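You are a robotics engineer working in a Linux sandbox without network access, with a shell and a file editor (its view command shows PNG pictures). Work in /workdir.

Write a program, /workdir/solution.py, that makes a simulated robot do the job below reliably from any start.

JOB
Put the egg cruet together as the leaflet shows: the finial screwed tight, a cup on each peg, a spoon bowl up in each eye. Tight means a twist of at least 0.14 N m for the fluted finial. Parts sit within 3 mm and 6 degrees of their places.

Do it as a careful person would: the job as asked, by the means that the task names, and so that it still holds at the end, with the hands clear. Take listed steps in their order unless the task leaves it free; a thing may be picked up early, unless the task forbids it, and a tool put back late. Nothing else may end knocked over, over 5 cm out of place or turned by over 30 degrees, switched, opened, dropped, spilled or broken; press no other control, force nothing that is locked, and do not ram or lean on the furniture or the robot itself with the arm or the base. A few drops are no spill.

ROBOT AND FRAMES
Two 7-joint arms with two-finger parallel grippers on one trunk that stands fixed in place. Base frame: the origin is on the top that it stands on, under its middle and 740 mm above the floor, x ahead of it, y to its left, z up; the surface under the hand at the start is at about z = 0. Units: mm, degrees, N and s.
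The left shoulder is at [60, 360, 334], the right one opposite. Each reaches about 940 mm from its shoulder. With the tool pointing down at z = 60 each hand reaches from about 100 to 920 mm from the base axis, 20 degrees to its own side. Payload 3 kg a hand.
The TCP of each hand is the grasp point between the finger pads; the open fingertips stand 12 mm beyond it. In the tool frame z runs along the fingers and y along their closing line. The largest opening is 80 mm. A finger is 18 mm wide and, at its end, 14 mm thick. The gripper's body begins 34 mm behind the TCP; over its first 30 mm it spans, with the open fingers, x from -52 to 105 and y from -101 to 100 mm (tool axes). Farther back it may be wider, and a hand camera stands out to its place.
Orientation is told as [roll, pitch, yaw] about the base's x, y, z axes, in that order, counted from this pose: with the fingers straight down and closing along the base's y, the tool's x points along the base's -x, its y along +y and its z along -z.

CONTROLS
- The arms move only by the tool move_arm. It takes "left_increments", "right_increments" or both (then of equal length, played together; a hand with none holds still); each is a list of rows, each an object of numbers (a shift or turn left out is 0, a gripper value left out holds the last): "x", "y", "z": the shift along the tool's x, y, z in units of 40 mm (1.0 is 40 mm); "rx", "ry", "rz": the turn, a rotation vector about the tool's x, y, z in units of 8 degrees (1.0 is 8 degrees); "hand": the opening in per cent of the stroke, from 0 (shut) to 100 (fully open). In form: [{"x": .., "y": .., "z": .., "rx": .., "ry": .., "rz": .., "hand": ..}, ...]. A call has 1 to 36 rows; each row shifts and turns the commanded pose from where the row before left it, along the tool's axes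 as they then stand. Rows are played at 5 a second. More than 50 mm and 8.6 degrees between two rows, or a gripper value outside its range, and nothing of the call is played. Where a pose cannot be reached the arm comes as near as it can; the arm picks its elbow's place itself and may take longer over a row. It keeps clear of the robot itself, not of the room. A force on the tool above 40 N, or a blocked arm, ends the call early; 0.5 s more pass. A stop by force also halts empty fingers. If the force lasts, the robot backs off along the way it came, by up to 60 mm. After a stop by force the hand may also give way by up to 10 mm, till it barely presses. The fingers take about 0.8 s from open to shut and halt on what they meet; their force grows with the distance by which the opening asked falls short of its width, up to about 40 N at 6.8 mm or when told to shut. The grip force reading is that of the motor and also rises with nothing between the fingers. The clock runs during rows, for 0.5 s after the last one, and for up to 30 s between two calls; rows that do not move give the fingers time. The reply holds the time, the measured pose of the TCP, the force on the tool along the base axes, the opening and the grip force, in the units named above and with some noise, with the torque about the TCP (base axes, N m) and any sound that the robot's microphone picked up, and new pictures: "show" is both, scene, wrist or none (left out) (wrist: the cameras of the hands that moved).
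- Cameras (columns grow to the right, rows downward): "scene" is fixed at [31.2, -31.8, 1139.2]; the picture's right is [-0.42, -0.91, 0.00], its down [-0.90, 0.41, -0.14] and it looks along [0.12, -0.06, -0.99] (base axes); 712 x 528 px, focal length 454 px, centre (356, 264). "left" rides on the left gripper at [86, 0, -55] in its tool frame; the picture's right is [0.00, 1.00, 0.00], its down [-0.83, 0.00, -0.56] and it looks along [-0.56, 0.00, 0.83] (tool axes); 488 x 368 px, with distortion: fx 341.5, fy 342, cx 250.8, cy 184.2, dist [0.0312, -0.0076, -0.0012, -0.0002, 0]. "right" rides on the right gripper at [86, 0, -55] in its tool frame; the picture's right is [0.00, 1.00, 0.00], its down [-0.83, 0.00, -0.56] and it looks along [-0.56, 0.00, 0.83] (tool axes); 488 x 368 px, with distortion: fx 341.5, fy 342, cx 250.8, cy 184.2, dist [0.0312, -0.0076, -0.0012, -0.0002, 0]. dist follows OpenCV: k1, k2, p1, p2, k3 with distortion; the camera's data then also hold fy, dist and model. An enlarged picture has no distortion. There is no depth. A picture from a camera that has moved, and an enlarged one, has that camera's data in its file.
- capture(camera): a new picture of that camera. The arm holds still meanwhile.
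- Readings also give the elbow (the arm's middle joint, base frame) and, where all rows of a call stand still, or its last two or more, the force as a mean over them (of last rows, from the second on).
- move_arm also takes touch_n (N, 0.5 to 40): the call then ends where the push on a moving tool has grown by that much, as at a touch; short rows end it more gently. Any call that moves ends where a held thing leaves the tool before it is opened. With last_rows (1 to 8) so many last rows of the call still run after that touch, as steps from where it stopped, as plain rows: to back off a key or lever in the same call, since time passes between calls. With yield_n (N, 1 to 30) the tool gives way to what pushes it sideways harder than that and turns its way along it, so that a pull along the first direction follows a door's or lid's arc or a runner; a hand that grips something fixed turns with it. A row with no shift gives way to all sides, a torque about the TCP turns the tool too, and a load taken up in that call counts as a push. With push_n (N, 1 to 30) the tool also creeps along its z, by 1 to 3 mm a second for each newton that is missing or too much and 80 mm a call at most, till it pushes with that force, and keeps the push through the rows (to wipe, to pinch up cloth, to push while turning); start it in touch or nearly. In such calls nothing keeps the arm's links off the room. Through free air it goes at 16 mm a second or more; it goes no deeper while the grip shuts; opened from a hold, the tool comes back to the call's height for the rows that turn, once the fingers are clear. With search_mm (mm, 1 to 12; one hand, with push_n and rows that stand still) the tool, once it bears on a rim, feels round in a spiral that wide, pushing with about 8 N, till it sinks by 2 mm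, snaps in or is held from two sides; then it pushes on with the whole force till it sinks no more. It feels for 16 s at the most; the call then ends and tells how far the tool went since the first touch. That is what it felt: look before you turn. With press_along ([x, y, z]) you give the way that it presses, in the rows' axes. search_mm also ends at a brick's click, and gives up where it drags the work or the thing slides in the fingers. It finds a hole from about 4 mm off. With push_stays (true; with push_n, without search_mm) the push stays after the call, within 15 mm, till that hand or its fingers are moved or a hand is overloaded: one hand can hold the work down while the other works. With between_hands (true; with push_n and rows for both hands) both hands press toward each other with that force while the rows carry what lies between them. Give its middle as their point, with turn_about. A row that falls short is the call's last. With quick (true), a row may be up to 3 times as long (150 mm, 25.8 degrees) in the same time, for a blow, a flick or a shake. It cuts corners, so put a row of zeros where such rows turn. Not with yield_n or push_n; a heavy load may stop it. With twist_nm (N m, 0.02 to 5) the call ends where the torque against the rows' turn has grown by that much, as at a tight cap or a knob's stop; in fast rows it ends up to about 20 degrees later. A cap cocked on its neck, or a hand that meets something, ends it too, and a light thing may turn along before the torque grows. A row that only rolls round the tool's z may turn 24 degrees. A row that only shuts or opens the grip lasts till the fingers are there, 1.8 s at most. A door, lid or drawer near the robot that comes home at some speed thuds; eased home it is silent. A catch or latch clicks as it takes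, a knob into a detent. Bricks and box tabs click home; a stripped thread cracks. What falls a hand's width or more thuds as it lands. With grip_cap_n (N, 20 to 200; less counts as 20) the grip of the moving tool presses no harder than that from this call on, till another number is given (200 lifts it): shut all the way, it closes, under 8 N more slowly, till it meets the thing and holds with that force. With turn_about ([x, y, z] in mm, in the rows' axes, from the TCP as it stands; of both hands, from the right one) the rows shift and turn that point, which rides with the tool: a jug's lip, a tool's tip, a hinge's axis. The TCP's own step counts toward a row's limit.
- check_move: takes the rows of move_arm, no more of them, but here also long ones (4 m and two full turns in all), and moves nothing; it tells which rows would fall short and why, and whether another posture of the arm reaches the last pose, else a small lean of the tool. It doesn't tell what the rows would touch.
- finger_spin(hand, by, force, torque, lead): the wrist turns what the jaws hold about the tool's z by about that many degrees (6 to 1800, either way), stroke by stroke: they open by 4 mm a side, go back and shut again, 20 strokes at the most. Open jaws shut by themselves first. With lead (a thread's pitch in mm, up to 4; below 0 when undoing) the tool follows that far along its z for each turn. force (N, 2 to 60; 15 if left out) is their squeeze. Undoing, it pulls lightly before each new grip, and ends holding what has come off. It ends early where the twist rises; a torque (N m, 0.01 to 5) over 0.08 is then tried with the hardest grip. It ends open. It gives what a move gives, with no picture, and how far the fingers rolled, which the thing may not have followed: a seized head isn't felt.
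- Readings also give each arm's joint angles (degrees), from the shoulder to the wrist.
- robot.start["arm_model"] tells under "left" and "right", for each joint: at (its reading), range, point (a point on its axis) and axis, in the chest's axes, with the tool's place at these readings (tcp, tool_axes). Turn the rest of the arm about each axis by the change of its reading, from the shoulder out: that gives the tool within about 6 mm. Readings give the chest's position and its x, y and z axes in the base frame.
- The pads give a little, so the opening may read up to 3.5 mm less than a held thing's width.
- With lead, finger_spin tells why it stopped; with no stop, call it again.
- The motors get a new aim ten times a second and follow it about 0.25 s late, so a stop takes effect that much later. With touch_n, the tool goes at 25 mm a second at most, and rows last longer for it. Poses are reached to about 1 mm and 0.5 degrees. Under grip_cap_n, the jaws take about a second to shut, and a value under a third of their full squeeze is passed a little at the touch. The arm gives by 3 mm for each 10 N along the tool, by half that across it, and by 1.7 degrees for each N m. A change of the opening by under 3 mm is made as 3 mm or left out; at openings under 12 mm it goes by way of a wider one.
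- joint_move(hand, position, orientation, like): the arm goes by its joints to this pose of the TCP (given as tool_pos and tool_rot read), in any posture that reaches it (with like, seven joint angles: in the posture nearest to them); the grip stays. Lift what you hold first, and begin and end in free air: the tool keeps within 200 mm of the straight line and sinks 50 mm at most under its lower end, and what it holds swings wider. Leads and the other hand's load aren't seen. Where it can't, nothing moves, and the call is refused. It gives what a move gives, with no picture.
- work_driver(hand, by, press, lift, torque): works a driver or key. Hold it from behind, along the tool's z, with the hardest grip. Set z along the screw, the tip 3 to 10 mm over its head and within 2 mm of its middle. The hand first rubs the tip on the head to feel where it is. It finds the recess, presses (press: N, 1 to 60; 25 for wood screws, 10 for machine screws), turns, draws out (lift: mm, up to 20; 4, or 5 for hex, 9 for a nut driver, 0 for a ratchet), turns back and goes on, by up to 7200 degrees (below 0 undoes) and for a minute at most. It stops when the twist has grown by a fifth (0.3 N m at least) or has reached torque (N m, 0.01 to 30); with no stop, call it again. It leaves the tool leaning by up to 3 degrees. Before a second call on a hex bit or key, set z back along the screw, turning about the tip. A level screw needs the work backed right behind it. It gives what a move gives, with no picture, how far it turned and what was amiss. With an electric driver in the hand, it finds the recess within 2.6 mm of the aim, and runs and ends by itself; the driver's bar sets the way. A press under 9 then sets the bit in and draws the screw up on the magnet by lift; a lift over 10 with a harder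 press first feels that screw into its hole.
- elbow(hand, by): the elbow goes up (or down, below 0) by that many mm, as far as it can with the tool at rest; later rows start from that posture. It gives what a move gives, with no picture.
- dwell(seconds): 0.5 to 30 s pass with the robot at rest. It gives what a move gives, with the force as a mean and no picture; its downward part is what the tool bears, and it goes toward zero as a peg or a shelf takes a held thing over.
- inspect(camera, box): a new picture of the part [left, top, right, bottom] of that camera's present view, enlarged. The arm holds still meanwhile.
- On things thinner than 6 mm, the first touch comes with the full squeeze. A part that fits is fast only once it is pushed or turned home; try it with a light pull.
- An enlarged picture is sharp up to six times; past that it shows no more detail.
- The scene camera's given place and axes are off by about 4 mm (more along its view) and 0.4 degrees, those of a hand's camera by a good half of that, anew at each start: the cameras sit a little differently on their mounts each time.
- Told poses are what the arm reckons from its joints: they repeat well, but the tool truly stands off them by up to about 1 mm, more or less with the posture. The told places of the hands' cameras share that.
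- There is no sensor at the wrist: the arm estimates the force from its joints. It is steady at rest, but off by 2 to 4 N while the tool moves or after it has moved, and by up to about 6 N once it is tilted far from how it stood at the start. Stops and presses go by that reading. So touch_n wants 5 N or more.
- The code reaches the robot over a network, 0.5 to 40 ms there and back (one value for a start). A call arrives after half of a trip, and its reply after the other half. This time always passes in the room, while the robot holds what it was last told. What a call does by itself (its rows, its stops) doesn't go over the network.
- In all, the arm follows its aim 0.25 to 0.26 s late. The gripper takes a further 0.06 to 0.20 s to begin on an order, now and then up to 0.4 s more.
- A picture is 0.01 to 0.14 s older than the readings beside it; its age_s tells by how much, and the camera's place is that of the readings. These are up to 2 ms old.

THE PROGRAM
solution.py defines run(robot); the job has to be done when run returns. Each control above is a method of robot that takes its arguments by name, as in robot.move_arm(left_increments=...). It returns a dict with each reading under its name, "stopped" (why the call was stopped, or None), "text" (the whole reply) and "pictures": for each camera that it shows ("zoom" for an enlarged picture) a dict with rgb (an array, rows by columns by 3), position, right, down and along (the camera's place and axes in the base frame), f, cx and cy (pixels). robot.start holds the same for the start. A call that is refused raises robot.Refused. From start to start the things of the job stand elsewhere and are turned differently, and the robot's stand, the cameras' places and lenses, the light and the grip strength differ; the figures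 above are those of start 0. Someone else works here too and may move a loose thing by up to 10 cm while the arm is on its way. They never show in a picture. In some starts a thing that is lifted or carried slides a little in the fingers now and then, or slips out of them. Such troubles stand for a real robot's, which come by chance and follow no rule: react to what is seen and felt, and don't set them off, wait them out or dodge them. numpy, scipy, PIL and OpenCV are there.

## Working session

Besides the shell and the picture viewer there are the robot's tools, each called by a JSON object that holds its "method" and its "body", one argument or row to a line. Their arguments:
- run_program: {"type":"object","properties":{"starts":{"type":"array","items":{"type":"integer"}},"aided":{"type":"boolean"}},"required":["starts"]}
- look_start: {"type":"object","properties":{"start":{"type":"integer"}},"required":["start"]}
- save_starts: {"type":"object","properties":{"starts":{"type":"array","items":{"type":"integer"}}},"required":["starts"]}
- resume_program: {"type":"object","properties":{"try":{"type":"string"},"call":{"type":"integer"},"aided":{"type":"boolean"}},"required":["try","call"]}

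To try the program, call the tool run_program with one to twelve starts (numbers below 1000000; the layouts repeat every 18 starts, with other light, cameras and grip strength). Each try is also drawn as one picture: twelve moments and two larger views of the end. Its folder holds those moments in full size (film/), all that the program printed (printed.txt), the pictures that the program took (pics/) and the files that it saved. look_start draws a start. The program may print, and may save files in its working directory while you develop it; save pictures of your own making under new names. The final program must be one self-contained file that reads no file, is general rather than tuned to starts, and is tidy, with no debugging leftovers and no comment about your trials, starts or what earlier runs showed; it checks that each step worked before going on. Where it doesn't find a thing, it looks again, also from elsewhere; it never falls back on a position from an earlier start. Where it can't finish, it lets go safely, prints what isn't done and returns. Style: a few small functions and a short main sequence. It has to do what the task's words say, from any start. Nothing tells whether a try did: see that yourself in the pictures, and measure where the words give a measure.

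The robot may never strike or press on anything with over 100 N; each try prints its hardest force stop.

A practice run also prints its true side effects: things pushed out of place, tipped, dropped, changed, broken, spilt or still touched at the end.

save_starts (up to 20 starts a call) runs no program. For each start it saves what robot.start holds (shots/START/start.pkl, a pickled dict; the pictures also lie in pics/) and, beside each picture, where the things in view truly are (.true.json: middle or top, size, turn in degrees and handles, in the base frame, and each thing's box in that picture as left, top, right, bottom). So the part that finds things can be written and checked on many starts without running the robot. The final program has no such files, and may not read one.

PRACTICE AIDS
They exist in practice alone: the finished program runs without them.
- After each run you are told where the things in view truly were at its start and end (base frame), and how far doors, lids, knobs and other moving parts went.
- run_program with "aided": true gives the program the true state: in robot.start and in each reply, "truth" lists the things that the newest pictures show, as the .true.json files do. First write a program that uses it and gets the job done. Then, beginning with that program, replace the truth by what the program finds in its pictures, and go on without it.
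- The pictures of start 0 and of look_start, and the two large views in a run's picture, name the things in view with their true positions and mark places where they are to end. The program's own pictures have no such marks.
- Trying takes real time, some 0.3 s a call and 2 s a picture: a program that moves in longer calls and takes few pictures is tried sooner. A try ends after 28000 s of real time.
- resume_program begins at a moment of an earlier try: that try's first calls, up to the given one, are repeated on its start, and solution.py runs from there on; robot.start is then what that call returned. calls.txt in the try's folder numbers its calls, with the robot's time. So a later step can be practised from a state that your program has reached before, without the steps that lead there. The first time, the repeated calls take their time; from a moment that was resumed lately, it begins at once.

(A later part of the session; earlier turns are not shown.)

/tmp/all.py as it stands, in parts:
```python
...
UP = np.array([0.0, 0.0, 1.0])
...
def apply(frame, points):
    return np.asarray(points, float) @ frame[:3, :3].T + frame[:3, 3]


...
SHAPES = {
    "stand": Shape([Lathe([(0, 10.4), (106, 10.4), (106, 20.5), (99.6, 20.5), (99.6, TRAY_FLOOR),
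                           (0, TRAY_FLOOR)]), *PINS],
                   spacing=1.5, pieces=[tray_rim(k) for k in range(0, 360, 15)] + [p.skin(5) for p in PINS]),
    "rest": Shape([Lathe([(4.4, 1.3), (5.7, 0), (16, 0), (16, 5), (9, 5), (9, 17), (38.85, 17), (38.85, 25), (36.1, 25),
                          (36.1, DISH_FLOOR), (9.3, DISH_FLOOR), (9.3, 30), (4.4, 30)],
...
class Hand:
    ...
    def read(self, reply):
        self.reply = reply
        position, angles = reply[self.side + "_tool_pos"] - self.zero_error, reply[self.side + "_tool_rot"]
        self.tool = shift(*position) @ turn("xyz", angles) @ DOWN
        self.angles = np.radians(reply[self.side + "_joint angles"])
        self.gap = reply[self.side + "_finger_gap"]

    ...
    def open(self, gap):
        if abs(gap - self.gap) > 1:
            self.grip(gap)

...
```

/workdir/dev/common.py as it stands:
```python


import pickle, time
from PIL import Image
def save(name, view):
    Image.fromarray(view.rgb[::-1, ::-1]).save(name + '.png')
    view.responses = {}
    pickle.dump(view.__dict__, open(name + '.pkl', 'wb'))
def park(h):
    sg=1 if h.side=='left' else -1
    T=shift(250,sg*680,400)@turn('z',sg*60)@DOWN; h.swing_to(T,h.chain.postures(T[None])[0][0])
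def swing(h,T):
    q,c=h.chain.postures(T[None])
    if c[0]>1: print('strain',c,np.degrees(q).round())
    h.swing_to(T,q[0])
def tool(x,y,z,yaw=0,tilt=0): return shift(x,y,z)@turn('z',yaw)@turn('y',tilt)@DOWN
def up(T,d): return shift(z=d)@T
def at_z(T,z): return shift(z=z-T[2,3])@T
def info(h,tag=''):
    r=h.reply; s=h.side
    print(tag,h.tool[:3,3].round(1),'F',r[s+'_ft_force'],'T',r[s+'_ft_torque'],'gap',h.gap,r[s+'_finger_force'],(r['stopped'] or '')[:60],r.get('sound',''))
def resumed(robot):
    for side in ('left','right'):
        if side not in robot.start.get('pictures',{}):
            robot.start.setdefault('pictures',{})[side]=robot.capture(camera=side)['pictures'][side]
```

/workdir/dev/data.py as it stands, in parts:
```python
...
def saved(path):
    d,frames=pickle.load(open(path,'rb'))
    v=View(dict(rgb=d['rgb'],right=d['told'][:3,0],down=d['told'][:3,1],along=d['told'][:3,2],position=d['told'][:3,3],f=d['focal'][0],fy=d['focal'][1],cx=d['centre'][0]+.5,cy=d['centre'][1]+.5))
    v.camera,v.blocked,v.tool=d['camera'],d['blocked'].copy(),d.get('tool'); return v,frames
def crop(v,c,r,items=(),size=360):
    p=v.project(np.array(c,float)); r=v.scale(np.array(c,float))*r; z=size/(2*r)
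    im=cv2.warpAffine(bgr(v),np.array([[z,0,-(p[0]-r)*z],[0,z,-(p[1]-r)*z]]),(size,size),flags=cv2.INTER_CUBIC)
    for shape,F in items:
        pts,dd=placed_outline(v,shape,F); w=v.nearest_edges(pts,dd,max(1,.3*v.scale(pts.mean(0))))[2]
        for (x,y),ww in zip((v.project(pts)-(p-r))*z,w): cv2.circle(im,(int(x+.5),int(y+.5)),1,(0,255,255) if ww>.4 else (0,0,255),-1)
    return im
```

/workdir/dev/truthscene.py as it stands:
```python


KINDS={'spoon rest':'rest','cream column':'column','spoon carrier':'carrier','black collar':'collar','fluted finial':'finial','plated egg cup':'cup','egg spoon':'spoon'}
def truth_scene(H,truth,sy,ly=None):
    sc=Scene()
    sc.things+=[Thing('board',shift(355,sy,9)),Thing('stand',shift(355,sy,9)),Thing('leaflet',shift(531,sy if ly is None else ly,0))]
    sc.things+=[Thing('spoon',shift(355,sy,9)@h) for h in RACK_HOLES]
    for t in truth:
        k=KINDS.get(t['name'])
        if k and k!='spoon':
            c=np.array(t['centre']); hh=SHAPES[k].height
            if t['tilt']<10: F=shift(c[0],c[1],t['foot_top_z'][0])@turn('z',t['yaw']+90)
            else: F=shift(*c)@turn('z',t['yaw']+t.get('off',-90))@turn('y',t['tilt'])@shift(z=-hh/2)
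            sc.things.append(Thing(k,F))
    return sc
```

```bash
cd /workdir && cat src/j_cell.py src/k_hands.py
```

```text
# ---------------------------------------------------------------- moving about and looking

class Cell:
    """The two hands and the scene that they work in; one hand is parked while the other works."""

    def __init__(self, robot):
        self.robot, self.scene = robot, Scene()
        self.hands = [Hand(robot, side) for side in ("left", "right")]
        self.active, self.surveys = self.hands[1], 0

    def traverse(self, hand, stop, lowest, gap=80):
        """Take the first way to the stop that the arm's own check agrees with; empty fingers arrive with that gap."""
        gap = hand.gap if hand.held else gap
        for across, angles, down in islice(routes(self.scene.space(hand.held), hand, stop, lowest, gap), 10):
            if hand.can_reach(*across, *down):
                hand.go(*across, rest=0)
                if not hand.held and np.abs(hand.angles - angles).max() > 0.35:
                    with suppress(self.robot.Refused):
                        hand.swing_to(across[-1], angles)
                if not hand.held:
                    hand.open(gap)
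                return hand.go(*down, rest=3)
        raise NoWay(f"no free way for the {hand.side} hand")

    def park(self, hand):
        if apart(hand.tool, hand.parking) > 20:
            self.traverse(hand, stop_at(hand, hand.parking), 380)

    def travel(self, hand, stop, lowest=240, gap=80):
        self.park(self.hands[hand is self.hands[0]])
        self.active = hand
        self.traverse(hand, stop, lowest, gap)

    def approach(self, hand, stop, height, lowest=240, gap=80):
        """Go to that height over the stop; tells whether the arm got there and could go on down."""
        hand.refused.append(stop.tool)
        with suppress(NoWay):
            self.travel(hand, above(hand, stop, height), lowest, gap)
            if not height or hand.can_reach(stop.tool):
                hand.refused.pop()
                return True
        return False

    def open_up(self, hand):
        """Open the empty fingers as far as there is room, for a free view."""
        space = self.scene.space()
        free = list(takewhile(lambda gap: space.round_hand(hand.tool, gap) > 12, np.linspace(hand.gap, 80, 9)))
        hand.open(max(free, default=hand.gap))

    def go_and_view(self, point, distance, **options):
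        """Bring a camera, that of the working hand if it can, to look at the point; gives its hand."""
        for hand in 2 * sorted(self.hands, key=lambda hand: hand is not self.active):
            stop = viewpoint(self.scene.space(), hand, point, distance, **options)
            if stop.cost < 3 and self.approach(hand, stop, 0, 240 if self.scene.one("leaflet") else 380):
                return hand
        raise NoWay("there is no place to look from")

    def find_stand(self):
        """Find the stand and the board that it stands on."""
        for y in (0, -250, 250):
            view, guess = self.go_and_view((350, y, 0), 520, rolls=(0, 180)).look(), shift(350, y, BOARD_TOP)
            fit = locate([view], SHAPES["stand"], guess, guess, (160, 280, 0, 0, 0, 0), (50, 50, 15, 0, 0, 0), 4, 8)
            board = locate([view], SHAPES["board"], fit.frame, fit.frame, (0, 0, 0, 0, 0, 30), (1, 1, 1, 0, 0, 20), 4)
            if fit.share > 0.42 and board.share > 0.42:
                frame = shift(*fit.frame[:2, 3], BOARD_TOP) @ turn("z", heading(board.frame[:, 0]))
                self.scene.things += [Thing("stand", frame), Thing("board", frame)]
                return
        raise Trouble("the stand was not found")

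    def set_up_camera(self, hand):
        """Learn how the hand's camera sits, from views of the stand; gives the stand's frame as this arm sees it."""
        stand, views = self.scene.one("stand").frame, []
        for side, height in ((-100, 285), (0, 185), (100, 235), (-50, 210), (50, 260)):
            side = side * np.sign(hand.chain.shoulder[1]) + heading(stand[:3, 3] - hand.chain.shoulder)
            tool = shift(*stand[:2, 3], height) @ turn("z", side) @ shift(x=-15) @ turn("y", 12) @ DOWN
            self.travel(hand, stop_at(hand, tool), 240 if views else 380)
            views.append(hand.look())
            if len(views) >= 3:
                with suppress(Trouble):
                    hand.mount_error, stand = calibrate(views, stand)
                    return stand
        raise Trouble(f"the {hand.side} camera could not be set up")

    def find_leaflet(self):
        """The leaflet stands behind the board, in the arms' way."""
        board, views = self.scene.one("board"), []
        guess = board.frame @ shift(BOARD_HALF[0] + 70, 0, -BOARD_TOP)
        for y in (-130, 130, 0, 260, -260):
            views.append(self.go_and_view(apply(guess, (-90, y, 0)), 520, rolls=(180, 0, 150, 210)).look())
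            views[-1].block(apply(board.frame, board.shape.hull), 3)
            fit = locate(views, SHAPES["leaflet"], guess, guess, (70, 150, 0, 0, 0, 20), (50, 50, 0, 0, 0.3, 10), 6, 6)
            if fit.share > 0.65 and len(views) > 1:
                self.scene.things.append(Thing("leaflet", fit.frame))
                return
        raise Trouble("the leaflet was not found")

    def set_up(self):
        self.scene = Scene()
        self.find_stand()
        frame = np.mean([self.set_up_camera(hand) for hand in self.hands[::-1]], axis=0)
        self.scene.one("stand").frame = self.scene.one("board").frame = frame
        self.scene.things += [Thing("spoon", hole) for hole in self.scene.free_holes()]
        self.find_leaflet()
        for _ in range(2):
            self.survey()

    def survey(self):
        """Look the whole table over; later rounds look from other places, more keenly, and only while parts lack."""
        offset = np.array([(0, 0), (50, -150), (-50, 110)][self.surveys % 3])
        for place in ((100, -280), (-150, -280), (-150, 60), (-150, 400), (100, 400), (100, 60)):
            if self.scene.lacks_any():
                with suppress(Trouble):
                    self.look_over(apply(self.scene.one("board").frame, (*place + offset, 0)))
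        self.surveys, self.scene.lost = self.surveys + 1, []

    def search(self):
        """Look for the parts that have gone from their places: near there first, then everywhere."""
        places, self.scene.lost = self.scene.lost, []
        for place in places:
            if self.scene.lacks_any():
                with suppress(Trouble):
                    self.look_over(place)
        if places and self.scene.lacks_any():
            self.survey()

    def look_over(self, point):
        """Bring the scene up to date round the point: forget the parts that are gone, and enter new ones."""
        hand, scene = self.go_and_view(point, 420, rolls=(0, 180, 30, -30, 150, 210, 90, -90)), self.scene
        view, loose = hand.look(), scene.loose(*RESTING)
        for spoon in [Thing("spoon", hole) for hole in scene.free_holes()]:
            if len(scene.all("spoon")) < COUNTS["spoon"] and view.shows(view.project(spoon.middle)):
                scene.things += [spoon] * self.sees(hand, spoon)
        reach, contrast = (280, 0.055) if self.surveys and scene.lacks_any() else (170, 0.08)
        hide_surroundings(view, scene, self.hands, reach)
        hide(view, [thing for thing in scene.things if thing not in loose])
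        for thing in sorted(loose, key=lambda thing: -thing.middle[2]):
            fit = Fit([view], thing.shape, thing.frame, 2.0)
            if fit.shown < 0.6 or fit.share > 0.55 or self.confirm(hand, thing):
                hide(view, [thing], 3)
        for _ in range(16):
            pixel, busy = view.busiest(8 * view.scale(point), contrast)
            if busy < (0.12 if scene.lacks_any() else 0.35):
                break
            spot = view.ground(pixel, scene.floor(view.ground(pixel, 25)) + 16)
            zoom = hand.look(spot[None], 60)
            hide_surroundings(zoom, scene, self.hands, reach)
            hide(zoom, scene.things, 0.5)
            view.block(spot + 18 * ring(18, 5))
            if thing := identify(zoom, scene, spot):
                scene.things.append(thing)
                hide(view, [thing], 3)

    def close_up(self, hand, thing, margin):
        """An enlarged view of the thing, without what stands before it."""
        view = hand.look(apply(thing.frame, thing.shape.hull), margin)
        reach = np.linalg.norm(thing.middle - view.eye) - 15
        hide(view, [other for other in self.scene.all(*GRIPS) if np.linalg.norm(other.middle - view.eye) < reach], 0.5)
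        return view

    def sees(self, hand, thing):
        """Look closely whether a loose part is near its known place; if so, fit it anew."""
        view = self.close_up(hand, thing, 14)
        kind, fit = ("bowl", refit_in_rack(view, thing)) if thing.kind == "spoon" else (thing.kind, refit([view], thing, 8))
        if seen := bool(fit.share > LEAST_SHARE[kind] - 0.07):
            thing.frame = fit.frame
        return seen

    def confirm(self, hand, thing):
        """Whether a loose part is still near its known place; else it is forgotten."""
        if not self.sees(hand, thing):
            self.scene.drop(thing)
        return thing in self.scene.things


# ---------------------------------------------------------------- taking and placing

SQUEEZE, HOVER = 20, 60
SLIDES = {"collar": 7, "spoon": 28}  # so far over its seat a threaded part may be let go, to spare the fingers room


def choose_plan(cell, things, goals, bound, grips=None):
    """The best plan for any of the things that the arm's own check agrees with, or None; goes over the thing."""
    for _ in range(8):
        best = Plan(cost=bound)
        for thing in things:
            if best.cost > 2.5:
                plan = plan_transfer(cell.scene, cell.hands, thing, goals, best.cost, grips)
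                best = plan if plan.thing else best
        if not best.thing:
            break
        if cell.approach(best.hand, best.pick, HOVER, gap=best.grip.open):
            return best
    return None


def gripped(hand):
    return max(1.5, hand.held_by.width - 5) < hand.gap < hand.held_by.width + 3


def check_grip(hand):
    if not gripped(hand):
        raise Trouble(f"the {hand.held.kind} is not in the fingers (opening {hand.gap} mm)")


def take(cell, plan):
    """From above the thing: look, go down, grip it and lift it."""
    hand, thing, known = plan.hand, plan.thing, plan.thing.frame
    cell.open_up(hand)
    if not cell.confirm(hand, thing):
        hand.refused.append(plan.pick.tool)
        raise Trouble(f"the {thing.kind} is not where it was seen")
    tool = thing.frame @ inverse(known) @ plan.pick.tool
    if np.linalg.norm(untwist(inverse(tool) @ plan.pick.tool)[3:]) > 20:
        raise Trouble(f"the {thing.kind} has turned")
    if cell.scene.space().round_hand(tool, plan.grip.open) < 0.5:
        raise Trouble(f"there is no room for the fingers at the {thing.kind}")
    hand.open(plan.grip.open)
    hand.go(raised(tool, HOVER - 10), rest=0)
    if not hand.move(tool, stride=20, touch_n=9) and apart(hand.tool, tool) > 2:
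        hand.refused.append(plan.pick.tool)
        raise Trouble(f"the fingers met something at the {thing.kind}")
    hand.settle(tool)
    hand.grip(0, SQUEEZE)
    hand.held, hand.hold, hand.held_by = thing, plan.hold, plan.grip
    check_grip(hand)
    hand.go(raised(tool, RACK_TOP + 12 if thing.kind == "spoon" else 25), stride=15)
    check_grip(hand)


def see_held(hand, also=(), firmness=5):
    """A view of the held thing and its frame: near where it was thought to be, unless it has clearly slid."""
    check_grip(hand)
    shape = hand.held.shape
    view = hand.look(np.vstack([apply(hand.tool @ hand.hold, shape.hull), *also]), 8)
    frame = view.tool @ hand.hold
    if hand.held.kind == "spoon":
        spans, slack = (3, 0, 3, 6, 9, 0), (3, 0.7, 3, 5, 7, 3)
    else:
        spans, slack = (6, 0, 6, 0, 12, 0), (3, 0.3, 3, 0.7, 4, 0.7)
    usual = refine([view], shape, frame, view.tool, np.divide(slack, firmness), reach=1.2)
    slid = locate([view], shape, frame, view.tool, spans, slack, 1.0, 4)
    deeper = abs((slid.frame - usual.frame)[:3, 3] @ view.camera[:3, 2])
    doubt = 0.1 * abs(usual.evidence) + 6 + shape.spacing * (deeper / 2) ** 3
    fit = slid if slid.evidence > usual.evidence + doubt else usual
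    return view, fit.frame if fit.share > LEAST_SHARE[hand.held.kind] - 0.1 else frame


def line_up(cell, hand, goals, clearance):
    """Bring the held thing right over one of the goals, just clear of its pin; gives that goal."""
    for _ in range(6):
        space = cell.scene.space(hand.held)
        stop = plan_place(space, hand, hand.held.kind, hand.held_by, hand.hold, goals)
        if stop.tool is None:
            raise Trouble(f"there is no way to place the {hand.held.kind} as it is held")
        if cell.approach(hand, stop, clearance + 16, 100):
            goal, (view, frame) = stop.tool @ hand.hold, see_held(hand)
            hand.hold = inverse(view.tool) @ frame
            tool = goal @ inverse(hand.hold)
            if space.round_hand(tool, hand.held_by.released) > 1 and apart(tool, stop.tool) < 15:
                hand.settle(raised(tool, clearance + 6))
                return goal
    raise Trouble(f"the {hand.held.kind} could not be lined up")


def lower(hand, goal, clearance):
    """Let the held thing down over its pin until it rests; tells whether it came down all the way."""
    tool, searches = goal @ inverse(hand.hold), 0
    while searches < 3:
        before = hand.tool[2, 3] - tool[2, 3]
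        hand.move(raised(tool, -3), stride=5, touch_n=12)
        check_grip(hand)
        height = hand.tool[2, 3] - tool[2, 3]
        if height > 2.5 and (height > clearance - 4 or height > before - 3):
            hand.move(hand.aim, rest=3, push_n=10, search_mm=5, press_along=(-hand.tool[2, :3]).tolist())
            height, searches = hand.tool[2, 3] - tool[2, 3], searches + 1
        if height <= min(7, clearance / 2 + 0.5) or height > clearance - 2:
            return height < clearance - 1.5
        tool = shift(*hand.tool[:2, 3] - tool[:2, 3]) @ tool
    return False


def let_go(cell, hand, frame=None):
    """Open just enough and rise clear; the thing is then where it was held, or in that frame."""
    thing, hand.held = hand.held, None
    thing.frame = hand.tool @ hand.hold if frame is None else frame
    hand.grip(hand.held_by.released)
    hand.go(raised(hand.tool, HOVER), stride=15)
    cell.open_up(hand)


def set_down(cell, hand, goals):
    """Lay the held thing on the board, or stand a spoon in a rack, at one of the goals."""
    if hand.held.kind == "spoon":
        return seat_spoon(cell, hand, goals, SHAPES["hole"], BOARD_TOP + RACK_TOP)
    tool = line_up(cell, hand, goals, 5) @ inverse(hand.hold)
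    hand.move(raised(tool, -0.5), stride=3, touch_n=6)
    let_go(cell, hand)


def seat_on_pin(cell, hand, seats, pin_top):
    """Put the held part over the rod or a peg, down to one of the seats; gives that seat."""
    slide = SLIDES.get(hand.held.kind, 0)
    clearance = pin_top - seats[0][2, 3] - slide
    for _ in range(3):
        goal = line_up(cell, hand, [raised(seat, slide) for seat in seats], clearance)
        if lower(hand, goal, clearance):
            let_go(cell, hand)
            return raised(goal, -slide)
        hand.go(raised(hand.tool, clearance + 16 - (hand.tool @ hand.hold)[2, 3] + goal[2, 3]), stride=10)
    raise Trouble(f"the {hand.held.kind} does not go on")


def way_to_socket(hand, socket, top):
    """The level way from the held spoon's handle to the middle of the socket's top, as one picture shows them."""
    view, spoon = see_held(hand, [top], 40)
    hide(view, [Thing("spoon", spoon)], 0.4)
    known = shift(*top - socket.height * UP)
    fit = locate([view], socket, known, known, (2.5, 2.5, 0, 0, 0, 0), (2, 2, 0.1, 0, 0, 0), 0.4)
    handle = apply(spoon, max(0, top[2] - spoon[2, 3]) * UP)
    return ((fit.frame if fit.share > 0.4 else known)[:3, 3] - handle)[:2]


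def seat_spoon(cell, hand, seats, socket, height):
    """Stand the held spoon in one of the seats, through the socket that ends at that height; gives that seat."""
    space, drop = cell.scene.space(hand.held), min(SLIDES["spoon"], height - seats[0][2, 3] - 25)
    for _ in range(4):
        goal = line_up(cell, hand, [raised(seat, drop) for seat in seats], height - seats[0][2, 3] - drop)
        top, seat = np.r_[goal[:2, 3], height], raised(goal, -drop)
        for limit in (0.5, 0.7, 0.9, 1.2):
            way = way_to_socket(hand, socket, top)
            if np.linalg.norm(way) < limit:
                break
            better = shift(*0.9 * way) @ hand.aim
            hand.go(raised(better, 8), better, stride=4, rest=3)
        start, tip = hand.aim, (hand.tool @ hand.hold)[2, 3]
        entered = hand.move(raised(start, height - 13 - tip), stride=3, touch_n=8)
        if entered and np.linalg.norm(way_to_socket(hand, socket, top)) < 3:
            tools = [raised(start, seat[2, 3] + left - tip) for left in np.linspace(min(4, drop), drop, 7)]
            free = [tool for tool in tools if space.round_hand(tool, hand.held_by.released) > 5]
            hand.move((free + tools[-1:])[0], stride=5, touch_n=8)
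            let_go(cell, hand, seat)
            return seat
        hand.go(raised(start, 10), stride=10)
    raise Trouble("the spoon does not go in")
```

```bash
cd /workdir && cat src/l_job.py dev/debug.py dev/data.py dev/sub.py
```

```text
# ---------------------------------------------------------------- the job

STACK = ("rest", "column", "carrier", "collar", "finial")
THREAD, PITCH, TORQUES = 7.0, 1.25, (0.2, 0.2, 0.2, 0.2, 0.17, 0.17, 0.15)


def free_seats(cell, kind):
    """The frames in which a part of this kind is still to be let go."""
    stand = cell.scene.one("stand").frame
    if kind in STACK:
        below = sum(SHAPES[part].height for part in STACK[:STACK.index(kind)])
        seats = [stand @ shift(z=TRAY_FLOOR + below + THREAD * (kind == "finial"))]
    elif kind == "cup":
        seats = [stand @ peg @ shift(z=TRAY_FLOOR) for peg in PEGS]
    else:
        carrier = shift(z=DISH_FLOOR - SHAPES["rest"].height - SHAPES["column"].height) @ cell.scene.one("carrier").frame
        seats = [carrier @ eye @ turn("z", 180) for eye in EYES]
    taken = [thing.seat for thing in cell.scene.all(kind) if thing.seat is not None]
    return [seat for seat in seats if all(np.linalg.norm((seat - other)[:2, 3]) > 12 for other in taken)]


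def make_room(cell, thing, goals, bound):
    """Lay the thing where it is better to take, or else move the neighbour that is most in the way."""
    scene, cost = cell.scene, partial(cost_if, cell.scene, cell.hands, thing, goals)
    moves = [(thing, [frame for frame in clearings(scene, thing) if cost(thing, frame, 4) < 4])]
    without = {other: cost(other, shift(z=-500)) for other in scene.loose(*RESTING)
               if 0 < apart(other.frame, thing.frame) < 170}
    neighbours = sorted(without, key=lambda other: (without[other], apart(other.frame, thing.frame)))
    for mover, frames in moves + [(other, clearings(scene, other)) for other in neighbours if without[other] <= bound]:
        if plan := frames and choose_plan(cell, [mover], frames, bound, all_grips(mover)):
            take(cell, plan)
            return set_down(cell, plan.hand, frames)


def choices(cell, kind):
    """Lists of goals to plan for, in turn; spoons go far from the right arm first."""
    goals = [raised(seat, SLIDES.get(kind, 0)) for seat in free_seats(cell, kind)]
    goals.sort(key=lambda goal: -np.linalg.norm(goal[:3, 3] - cell.hands[1].chain.shoulder))
    return [[goal] for goal in goals] if kind == "spoon" else [goals]


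def fetch(cell, kind):
    """Find a loose part of this kind and pick it up; gives the place that the grip was chosen for."""
    for bound in (7, 7, *[np.inf] * 4):
        cell.search()
        if not cell.scene.loose(kind):
            cell.survey()
        if not cell.scene.loose(kind):
            raise Trouble(f"no loose {kind} was found")
        first = min(cell.scene.loose(kind), key=lambda t: (not t.lies, -round(t.middle[0] / 30), -t.middle[1]))
        if kind != "spoon":
            with suppress(NoWay):
                cell.look_over(first.middle)
        if first in cell.scene.things:
            things = sorted(cell.scene.loose(kind), key=lambda thing: apart(thing.frame, first.frame))
            for goals in choices(cell, kind):
                if plan := choose_plan(cell, things, goals, bound):
                    take(cell, plan)
                    return plan.place.tool @ plan.hold
            make_room(cell, first, sum(choices(cell, kind), []), bound)
    raise Trouble(f"the {kind} could not be taken")


def seen_in_seat(cell, hand, thing, seat):
    """Look whether the part stands in this seat; if so, enter it there."""
    thing.frame, kind, swing = (seat, "bowl", 5) if thing.kind == "spoon" else (seat, thing.kind, 0)
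    view, pivot = cell.close_up(hand, thing, 10), seat @ shift(z=58 if swing else 0)
    spans, slack = (2, 2, 0, swing, swing, 3 * swing), (2, 2, 0.5, 0.5 + swing, 0.5 + swing, 5 + swing)
    fit = locate([view], SHAPES[kind], seat, pivot, spans, slack)
    if fit.share < LEAST_SHARE[kind] - 0.08 or fit.shown < 0.3:
        return False
    thing.seat = seat
    if thing.kind == "carrier":
        thing.frame = shift(*seat[:3, 3]) @ turn("z", heading(fit.frame[:, 0]))
    return True


def check_seated(cell, thing, seat):
    """Make sure that the part stands in its seat, if need be from other sides; else forget it."""
    outward = heading(seat[:3, 3] - cell.scene.one("stand").frame[:3, 3]) if thing.kind not in STACK else 180
    for side in (None, outward, outward + 60, outward - 60):
        with suppress(NoWay):
            hand = cell.active if side is None else cell.go_and_view(
                apply(seat, thing.shape.height / 2 * UP), 260, slants=(40, 25), sides=(side, side + 20, side - 20))
            if seen_in_seat(cell, hand, thing, seat):
                return
    cell.scene.drop(thing)
    raise Trouble(f"the {thing.kind} is not seen in its place")


def recover(cell):
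    """After trouble: lay down what is still held, get clear, and see whether what slipped fell into its seat."""
    hand, thing = cell.active, cell.active.held
    if thing and gripped(hand):
        return set_down(cell, hand, clearings(cell.scene, thing))
    if thing:
        thing.frame, hand.held = hand.tool @ hand.hold, None
        hand.grip(max(hand.gap + 6, hand.held_by.released))
    hand.move(raised(hand.tool, np.clip(220 - hand.tool[2, 3], 0, 100)), stride=20)
    cell.open_up(hand)
    if thing:
        seats = free_seats(cell, thing.kind)
        under = [seat for seat in seats if np.linalg.norm((seat - thing.frame)[:2, 3]) < 10]
        check_seated(cell, thing, under[0]) if under else cell.scene.drop(thing)


def put_in_place(cell, kind):
    """Take one part of this kind, unless it is in the hand already, to a free seat."""
    if not free_seats(cell, kind):
        return
    planned = None if cell.active.held else fetch(cell, kind)
    hand, thing, seats = cell.active, cell.active.held, free_seats(cell, kind)
    if thing.kind != kind:
        raise Trouble(f"the {thing.kind} is still in the hand")
    if kind == "spoon":
        seats = seats if planned is None else [min(seats, key=lambda seat: apart(seat, planned))]
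        top = cell.scene.one("carrier").frame[2, 3] + SHAPES["eye"].height
        seat = seat_spoon(cell, hand, seats, SHAPES["eye"], top)
    else:
        seat = seat_on_pin(cell, hand, seats, BOARD_TOP + (PEG_TOP if kind == "cup" else ROD_TOP))
    check_seated(cell, thing, seat)
    if not free_seats(cell, kind):
        for mistaken in cell.scene.loose(kind):
            cell.scene.drop(mistaken)


def persist(cell, step, *arguments, tries=8):
    """Do a step, and try it anew after trouble."""
    for left in reversed(range(tries)):
        try:
            return step(cell, *arguments)
        except (Trouble, cell.robot.Refused) as trouble:
            if not left:
                raise
            print(f"Trying anew: {trouble}")
            with suppress(Trouble, cell.robot.Refused):
                recover(cell)


def spin_finial(cell, degrees, torque):
    """Turn the finial by its flutes; tells whether that torque was reached."""
    finial, (grip,) = cell.scene.one("finial"), GRIPS["finial"]
    tools = [frame @ grip.frames[0] @ shift(z=2) @ DOWN for frame in alike("finial", [finial.frame])]
    for hand in 2 * sorted(cell.hands, key=lambda hand: hand is not cell.active):
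        stop = best_stop(hand, cell.scene.space(), tools, grip.open)
        if stop.tool is not None and cell.approach(hand, stop, 45, 200, grip.open):
            break
    else:
        raise NoWay("the finial is out of reach")
    hand.go(stop.tool, stride=20, touch_n=8)
    hand.settle(stop.tool)
    hand.grip(0, 200)
    if abs(hand.gap - grip.width) > 3.5:
        raise Trouble("the finial is not between the fingers")
    lead = float(np.copysign(PITCH, degrees))
    hand.read(cell.robot.finger_spin(hand=hand.side, by=degrees, force=15, torque=torque, lead=lead))
    hand.aim, tight = hand.tool, "rose to the torque" in (hand.reply["stopped"] or "")
    sunk = np.clip((finial.seat - finial.frame + stop.tool - hand.tool)[2, 3], 0, THREAD)
    finial.frame = raised(finial.seat, -sunk)
    hand.grip(grip.open)
    hand.go(raised(hand.tool, HOVER), stride=15)
    return tight


def finial_gap(cell):
    """Look from the side how far the finial stands over the collar, and how the carrier is turned."""
    finial, carrier = cell.scene.one("finial"), cell.scene.one("carrier")
    hand, middle = cell.go_and_view(finial.middle, 240, slants=(45, 35)), raised(finial.seat, -THREAD / 2)
    view = hand.look(np.vstack([apply(thing.frame, thing.shape.hull) for thing in (finial, carrier)]), 8)
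    fit = locate([view], finial.shape, middle, middle, (0, 0, 5, 0, 0, 0), (0.3, 0.3, 8, 0.3, 0.3, 0))
    hide(view, cell.scene.all("collar", "finial"), 0.5)
    turned = locate([view], carrier.shape, carrier.frame, carrier.frame, (0, 0, 0, 0, 0, 28), (0.7, 0.7, 0.5, 0, 0, 20))
    if turned.share > LEAST_SHARE["carrier"] - 0.1:
        carrier.frame = shift(*carrier.frame[:3, 3]) @ turn("z", heading(turned.frame[:, 0]))
    return (fit.frame - finial.seat)[2, 3] + THREAD


def tighten(cell):
    """Screw the finial down until it takes the torque; where it binds too high up, ease it back first."""
    finial = cell.scene.one("finial")
    for torque in TORQUES:
        if spin_finial(cell, 1500, torque):
            if min(finial_gap(cell), THREAD - apart(finial.frame, finial.seat)) < 2.5:
                finial.frame = raised(finial.seat, -THREAD)
                return
            spin_finial(cell, -400, 0.3)
    raise Trouble("the finial is not tight")


def run(robot):
    cell = Cell(robot)
    steps = [("finding the parts", Cell.set_up), *[(kind, put_in_place, kind) for kind in STACK], ("tightening", tighten),
             *[(kind, put_in_place, kind) for kind in ("cup", "spoon") for _ in range(COUNTS[kind])]]
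    try:
        while steps:
            persist(cell, *steps[0][1:])
            steps.pop(0)
    except (Trouble, robot.Refused) as trouble:
        print(f"Giving up: {trouble}. Not done: {', '.join(step[0] for step in steps)}.")
        with suppress(Trouble, robot.Refused):
            recover(cell)
    with suppress(Trouble, robot.Refused):
        cell.park(cell.active)


# ---- dev only: logging wrappers
import re, pickle, time, sys, functools, traceback
from PIL import Image
LOG=open('log.txt','w',buffering=1); STATE={'n':0,'t':0.0,'calls':0,'pic':0}
def log(*a): print('[%d %.0fs]'%(STATE['calls'],STATE['t']),*a,file=LOG)
def P(F): return '(%.1f %.1f %.1f) ln %.1f'%(*F[:3,3],lean(F))
def desc(T): return '(%d %d %d) yaw %d tilt %d'%(*T[:3,3],heading(np.cross(T[:3,1],UP)),np.degrees(np.arcsin(T[2,0])))
def overlay(name,view,shape,frames):
    im=view.rgb.copy(); im[view.blocked>0]=im[view.blocked>0]*0.75
    for F,cols in zip(frames,(((80,120,255),(80,120,255)),((255,255,0),(255,0,0)))[-len(frames):]):
        pts,dd=placed_outline(view,shape,F); w=view.nearest_edges(pts,dd,max(1,0.3*view.scale(pts.mean(0))))[2]
        for (x,y),ww in zip(view.project(pts).round().astype(int),w):
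            if 0<=x<im.shape[1] and 0<=y<im.shape[0]: im[y,x]=cols[int(ww<.4)]
    Image.fromarray(im[::-1,::-1]).save('o%03d_%s.png'%(STATE['calls'],name))
    d={k:v for k,v in view.__dict__.items() if k not in('responses','tensor')}
    pickle.dump((d,frames),open('o%03d_%s.pkl'%(STATE['calls'],name),'wb'))
_locate=locate
def locate(views,shape,frame,pivot,*a,**k):
    fit=_locate(views,shape,frame,pivot,*a,**k); f=sys._getframe(1); who=f.f_code.co_name
    if who=='refit': who=f.f_back.f_code.co_name
    if who=='fit':
        if a[1][-1]>5: return fit
        who='sees'
    if who=="sees" and "look_over" in [x.name for x in traceback.extract_stack()[-6:]] and fit.share>0.45: return fit
    if who not in('identify','calibrate','<listcomp>'):
        kind=[n for n in SHAPES if SHAPES[n] is shape][0]
        log(' ',who,kind,'d',untwist(inverse(pivot)@fit.frame@inverse(frame)@pivot).round(1),'share %.2f shown %.2f ev %.0f'%(fit.share,fit.shown,fit.evidence),P(fit.frame))
        overlay(who+'_'+kind,views[-1],shape,[frame,fit.frame])
    return fit
_refine=refine
def refine(views,shape,frame,pivot,*a,**k):
    fit=_refine(views,shape,frame,pivot,*a,**k)
    if sys._getframe(1).f_code.co_name=='see_held': log('  usual d',untwist(inverse(pivot)@fit.frame@inverse(frame)@pivot).round(1),'share %.2f ev %.0f'%(fit.share,fit.evidence))
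    return fit
def logged(owner,name,fmt):
    f=getattr(owner,name) if owner else globals()[name]
    @functools.wraps(f)
    def g(*a,**k):
        t=time.process_time(); r=f(*a,**k)
        try: s=fmt(r,*a)
        except Exception as e: s='logfail %r'%e
        if s: log(name,s,'cpu %.0f'%(time.process_time()-t))
        return r
    setattr(owner,name,g) if owner else globals().__setitem__(name,g)
logged(None,'identify',lambda r,v,sc,p,*a:r and '%s -> %s'%(p[:2].round(),(r.kind,r.middle.round(1).tolist(),round(lean(r.frame)))))
logged(None,'calibrate',lambda r,*a:'%s %s'%(untwist(r[0]).round(1),P(r[1])))
logged(None,'choose_plan',lambda p,*a:'none' if p is None else '%s %s %s cost %.1f | %s -> %s'%(p.thing.kind,p.thing.middle.round(),p.hand.side,p.cost,desc(p.pick.tool),desc(p.place.tool)))
logged(None,'lower',lambda r,h,g,c:'%s dz %.1f'%(r,(h.tool@h.hold)[2,3]-g[2,3]))
logged(None,'make_room',lambda r,*a:'done')
logged(None,'tighten',lambda r,*a:'done')
logged(None,'take',lambda r,c,p:'gap %.1f'%p.hand.gap)
logged(Scene,'drop',lambda r,s,*t:t and str([(x.kind,x.middle.round().tolist()) for x in t]))
_print=print
def print(*a,**k):
    _print(*a,**k)
    if 'file' not in k: log('!!',*a)
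def instrument(robot):
    for name in('move_arm','capture','inspect','check_move','joint_move','finger_spin','dwell'):
        def mk(f,name):
            def g(**k):
                r=f(**k); STATE['calls']+=1; STATE['t']=r.get('time',STATE['t']) or STATE['t']; s='left' if 'left_increments' in k or k.get('hand')=='left' else 'right'
                if r.get('stopped') or r.get('sound') or (name=='move_arm' and 'out of reach' in r['text']):
                    log('  *',name,re.sub(r'the commanded pose.*|the force on the tool |stopped in ','',r.get('stopped') or 'reach')[:90],r.get('sound') or '',r[s+'_tool_pos'],'F',r[s+'_ft_force'],'gap',r[s+'_finger_gap'])
                return r
            return g
        setattr(robot,name,mk(getattr(robot,name),name))
_run=run
def run(robot):
    np.set_printoptions(suppress=True,linewidth=200); instrument(robot); t=time.time()
    try: _run(robot)
    finally: log('END real %.0f cpu %.0f'%(time.time()-t,time.process_time()))
logged(None,'way_to_socket',lambda r,*a:str(r.round(2)))
logged(None,'finial_gap',lambda r,*a:'%.1f'%r)
logged(Cell,'approach',lambda r,c,h,s,*a:not r and 'refused %s %s'%(h.side,desc(s.tool)))
exec(open('/workdir/dev/offline.py').read())
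sys.path.insert(0,'/workdir'); from mont import mont
def surveys(which=None):
    for f in sorted(glob.glob('/workdir/runs/02[12]_start*/survey.pkl')):
        n=int(f.split('start')[1].split('/')[0])
        if which is None or n in which: yield n,pickle.load(open(f,'rb'))
def mkview(d,shot):
    tag,p,T,q,g=shot; v=View(p,d['err']); v.tool=v.told@inverse(d['mount'])
    for box in corners(finger_boxes(g)): v.block(apply(v.tool,box),0.7*v.scale(v.tool[:3,3]))
    return v
def draw(im,v,shape,frame,col=(0,255,255)):
    pts,_=placed_outline(v,shape,frame)
    for x,y in v.project(pts).round().astype(int):
        if 0<=x<im.shape[1] and 0<=y<im.shape[0]: im[y,x]=col
    return im
def bgr(v): return np.ascontiguousarray(v.rgb[...,::-1])
def pic(path):
    d=json.load(open(path+'.json')); d['rgb']=np.array(Image.open(path+'.png').convert('RGB')); return d
def saved(path):
    d,frames=pickle.load(open(path,'rb'))
    v=View(dict(rgb=d['rgb'],right=d['told'][:3,0],down=d['told'][:3,1],along=d['told'][:3,2],position=d['told'][:3,3],f=d['focal'][0],fy=d['focal'][1],cx=d['centre'][0]+.5,cy=d['centre'][1]+.5))
    v.camera,v.blocked,v.tool=d['camera'],d['blocked'].copy(),d.get('tool'); return v,frames
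def crop(v,c,r,items=(),size=360):
    p=v.project(np.array(c,float)); r=v.scale(np.array(c,float))*r; z=size/(2*r)
    im=cv2.warpAffine(bgr(v),np.array([[z,0,-(p[0]-r)*z],[0,z,-(p[1]-r)*z]]),(size,size),flags=cv2.INTER_CUBIC)
    for shape,F in items:
        pts,dd=placed_outline(v,shape,F); w=v.nearest_edges(pts,dd,max(1,.3*v.scale(pts.mean(0))))[2]
        for (x,y),ww in zip((v.project(pts)-(p-r))*z,w): cv2.circle(im,(int(x+.5),int(y+.5)),1,(0,255,255) if ww>.4 else (0,0,255),-1)
    return im
def sub(path,a,b):
    path='/workdir/src/'+path; s=open(path).read(); assert s.count(a)==1,(path,a,s.count(a)); open(path,'w').write(s.replace(a,b))
def cut(path,a,b,new):
    """replace from the start of a up to (not including) b; b=None: to the end"""
    path='/workdir/src/'+path; s=open(path).read(); assert s.count(a)==1,(path,a,s.count(a)); i=s.index(a); j=len(s) if b is None else s.index(b,i+1)
    open(path,'w').write(s[:i]+new+s[j:])
```

```bash
cd /workdir && cat dev/offline.py mont.py; grep -n "seen_in_seat rest" runs/03[2-7]*/log.txt | cut -c1-200; ls runs/037_start81 | head -50
```

```text
import glob,json,pickle,time,sys
src=''.join(open(f).read() for f in sorted(glob.glob('/workdir/src/*.py')))+open('/workdir/dev/common.py').read()+open('/workdir/dev/truthscene.py').read()
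open('/tmp/all.py','w').write(src); exec(compile(src,'/tmp/all.py','exec'))
np.set_printoptions(suppress=True,linewidth=200)
class Fake:
    def __init__(s,n): s.start=pickle.load(open(f'/workdir/shots/{n}/start.pkl','rb'))
def layout(n):
    seen={}
    for f in sorted(glob.glob(f'/workdir/shots/{n}/pics/*.true.json')):
        for t in json.load(open(f))['things']: seen[(t['name'],tuple(t['centre']))]=t
    sy=round((max(c[1] for (k,c) in seen if k=='egg spoon')+245)/20)*20
    return list(seen.values()),sy
import sys,cv2,numpy as np,glob
def mont(files,out,cols=2,scale=1.0,rot=False):
    ims=[]
    for f in files:
        im=cv2.imread(f) if isinstance(f,str) else f
        if rot: im=im[::-1,::-1].copy()
        if scale!=1: im=cv2.resize(im,None,fx=scale,fy=scale,interpolation=cv2.INTER_CUBIC if scale>1 else cv2.INTER_AREA)
        if isinstance(f,str): cv2.putText(im,f.split('/')[-1][:-4],(3,12),0,0.42,(0,255,255),1)
        ims.append(im)
    h=max(i.shape[0] for i in ims); w=max(i.shape[1] for i in ims)
    rows=(len(ims)+cols-1)//cols
    M=np.zeros((rows*h,cols*w,3),np.uint8)
    for k,im in enumerate(ims): M[k//cols*h:k//cols*h+im.shape[0],k%cols*w:k%cols*w+im.shape[1]]=im
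    cv2.imwrite(out,M)
if __name__=='__main__':
    a=sys.argv[1:]; cols=int(a[0]); scale=float(a[1]); rot=a[2]=='r'
    mont(a[3:],'/workdir/v/m.png',cols,scale,rot)
runs/033_start59/log.txt:25:[125 216s]   seen_in_seat rest d [-0.4  0.2 -0.9 -0.  -0.1  0. ] share 0.46 shown 0.77 ev 40 (354.7 -19.7 24.6) ln 0.1
runs/033_start61/log.txt:24:[117 214s]   seen_in_seat rest d [-0.2  0.7 -0.7 -0.  -0.   0. ] share 0.45 shown 0.74 ev 38 (355.7 -119.4 24.8) ln 0.0
runs/034_start62/log.txt:24:[122 226s]   seen_in_seat rest d [ 0.4 -0.6 -0.9  0.1  0.1  0. ] share 0.49 shown 0.78 ev 54 (354.7 -20.5 24.6) ln 0.1
runs/034_start64/log.txt:24:[127 238s]   seen_in_seat rest d [ 0.   0.5 -0.8  0.  -0.1  0. ] share 0.46 shown 0.75 ev 42 (355.2 -119.3 24.7) ln 0.1
runs/034_start66/log.txt:24:[126 241s]   seen_in_seat rest d [-0.1  0.3 -0.9  0.1 -0.1  0. ] share 0.48 shown 0.77 ev 51 (355.7 -119.1 24.6) ln 0.1
runs/034_start67/log.txt:25:[126 234s]   seen_in_seat rest d [-0.  -0.3 -0.7  0.   0.   0. ] share 0.47 shown 0.79 ev 48 (354.7 -20.8 24.8) ln 0.0
runs/035_start68/log.txt:26:[127 234s]   seen_in_seat rest d [-0.  -0.5 -0.8  0.1 -0.1  0. ] share 0.41 shown 0.75 ev 22 (354.7 -120.1 24.7) ln 0.1
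runs/035_start70/log.txt:24:[131 234s]   seen_in_seat rest d [-0.5  0.1 -0.8  0.   0.   0. ] share 0.51 shown 0.73 ev 57 (354.5 -119.9 24.7) ln 0.0
runs/035_start71/log.txt:24:[127 232s]   seen_in_seat rest d [-1.3  0.5 -0.9  0.   0.   0. ] share 0.44 shown 0.79 ev 34 (354.6 -18.7 24.6) ln 0.0
runs/035_start85/log.txt:24:[192 350s]   seen_in_seat rest d [ 1.   0.4 -0.8  0.   0.   0. ] share 0.47 shown 0.77 ev 44 (355.8 -20.1 24.7) ln 0.0
runs/036_start103/log.txt:23:[156 293s]   seen_in_seat rest d [-0.1  0.4 -0.7  0.1 -0.   0. ] share 0.46 shown 0.74 ev 41 (355.6 -19.2 24.8) ln 0.1
runs/036_start73/log.txt:23:[204 375s]   seen_in_seat rest d [ 1.  -0.1 -0.8  0.1  0.   0. ] share 0.48 shown 0.72 ev 46 (355.8 -120.5 24.7) ln 0.1
runs/036_start74/log.txt:24:[130 234s]   seen_in_seat rest d [-1.1 -0.3 -0.7  0.  -0.1  0. ] share 0.41 shown 0.79 ev 24 (354.1 -119.5 24.8) ln 0.1
runs/036_start76/log.txt:23:[191 356s]   seen_in_seat rest d [ 0.6  0.4 -0.6  0.  -0.1  0. ] share 0.49 shown 0.77 ev 52 (356.2 -119.7 24.9) ln 0.1
runs/036_start78/log.txt:29:[133 247s]   seen_in_seat rest d [-1.1 -0.7 -1.1 -0.1  0.   0. ] share 0.45 shown 0.79 ev 40 (354.7 -118.9 24.4) ln 0.1
runs/036_start88/log.txt:25:[120 226s]   seen_in_seat rest d [ 0.8 -0.2 -0.7  0.  -0.   0. ] share 0.53 shown 0.78 ev 70 (355.7 -121.1 24.8) ln 0.0
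runs/037_start106/log.txt:24:[126 240s]   seen_in_seat rest d [ 0.9  0.2 -1.   0.  -0.1  0. ] share 0.54 shown 0.74 ev 68 (356.1 -121.2 24.5) ln 0.1
runs/037_start81/log.txt:24:[138 272s]   seen_in_seat rest d [-1.  -0.2 -0.7 -0.  -0.1  0. ] share 0.32 shown 0.75 ev -12 (354.6 -121.1 24.8) ln 0.1
runs/037_start81/log.txt:25:[142 278s]   seen_in_seat rest d [-0.4  0.2 -0.6  0.2 -0.   0. ] share 0.36 shown 1.00 ev 6 (354.5 -120.3 24.9) ln 0.2
runs/037_start81/log.txt:26:[147 287s]   seen_in_seat rest d [-0.   0.6 -0.3 -0.1 -0.  -0. ] share 0.32 shown 1.00 ev -15 (354.4 -119.8 25.2) ln 0.1
runs/037_start81/log.txt:27:[152 295s]   seen_in_seat rest d [ 0.1  0.6 -0.3 -0.1 -0.2  0. ] share 0.28 shown 1.00 ev -33 (354.4 -119.7 25.2) ln 0.3
runs/037_start83/log.txt:25:[119 224s]   seen_in_seat rest d [-1.5  0.4 -0.3  0.  -0.1  0. ] share 0.41 shown 0.75 ev 22 (354.7 -18.5 25.2) ln 0.1
runs/037_start87/log.txt:28:[144 272s]   seen_in_seat rest d [ 1.3  0.5 -0.7  0.2  0.1  0. ] share 0.49 shown 0.74 ev 52 (355.7 79.4 24.8) ln 0.2
runs/037_start91/log.txt:24:[125 239s]   seen_in_seat rest d [-0.7  0.4 -0.7  0.1 -0.   0. ] share 0.48 shown 0.76 ev 49 (354.8 -119.1 24.8) ln 0.2
calls.txt
film
film.png
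log.txt
o009_find_stand_board.pkl
o009_find_stand_board.png
o009_find_stand_stand.pkl
o009_find_stand_stand.png
o045_find_leaflet_leaflet.pkl
o045_find_leaflet_leaflet.png
o050_find_leaflet_leaflet.pkl
o050_find_leaflet_leaflet.png
o117_sees_rest.pkl
o117_sees_rest.png
o130_see_held_rest.pkl
o130_see_held_rest.png
o138_seen_in_seat_rest.pkl
o138_seen_in_seat_rest.png
o142_seen_in_seat_rest.pkl
o142_seen_in_seat_rest.png
o147_seen_in_seat_rest.pkl
o147_seen_in_seat_rest.png
o152_seen_in_seat_rest.pkl
o152_seen_in_seat_rest.png
pics
printed.txt
solution.py
```

```bash
cd /workdir && cat > /tmp/t50.py <<'E'
exec(open('/workdir/dev/data.py').read())
ims=[]
for n in (138,142,147,152):
    v,fr=saved(f'/workdir/runs/037_start81/o{n}_seen_in_seat_rest.pkl')
    c=apply(fr[0],15*UP)
    ims.append(np.vstack([crop(v,c,48,[],400),crop(v,c,48,[(SHAPES['rest'],fr[0])],400)]))
cv2.imwrite('/workdir/v/m.png',np.hstack(ims))
E
rm -f v/m.png; python3 /tmp/t50.py
```

```text
(no output)
```

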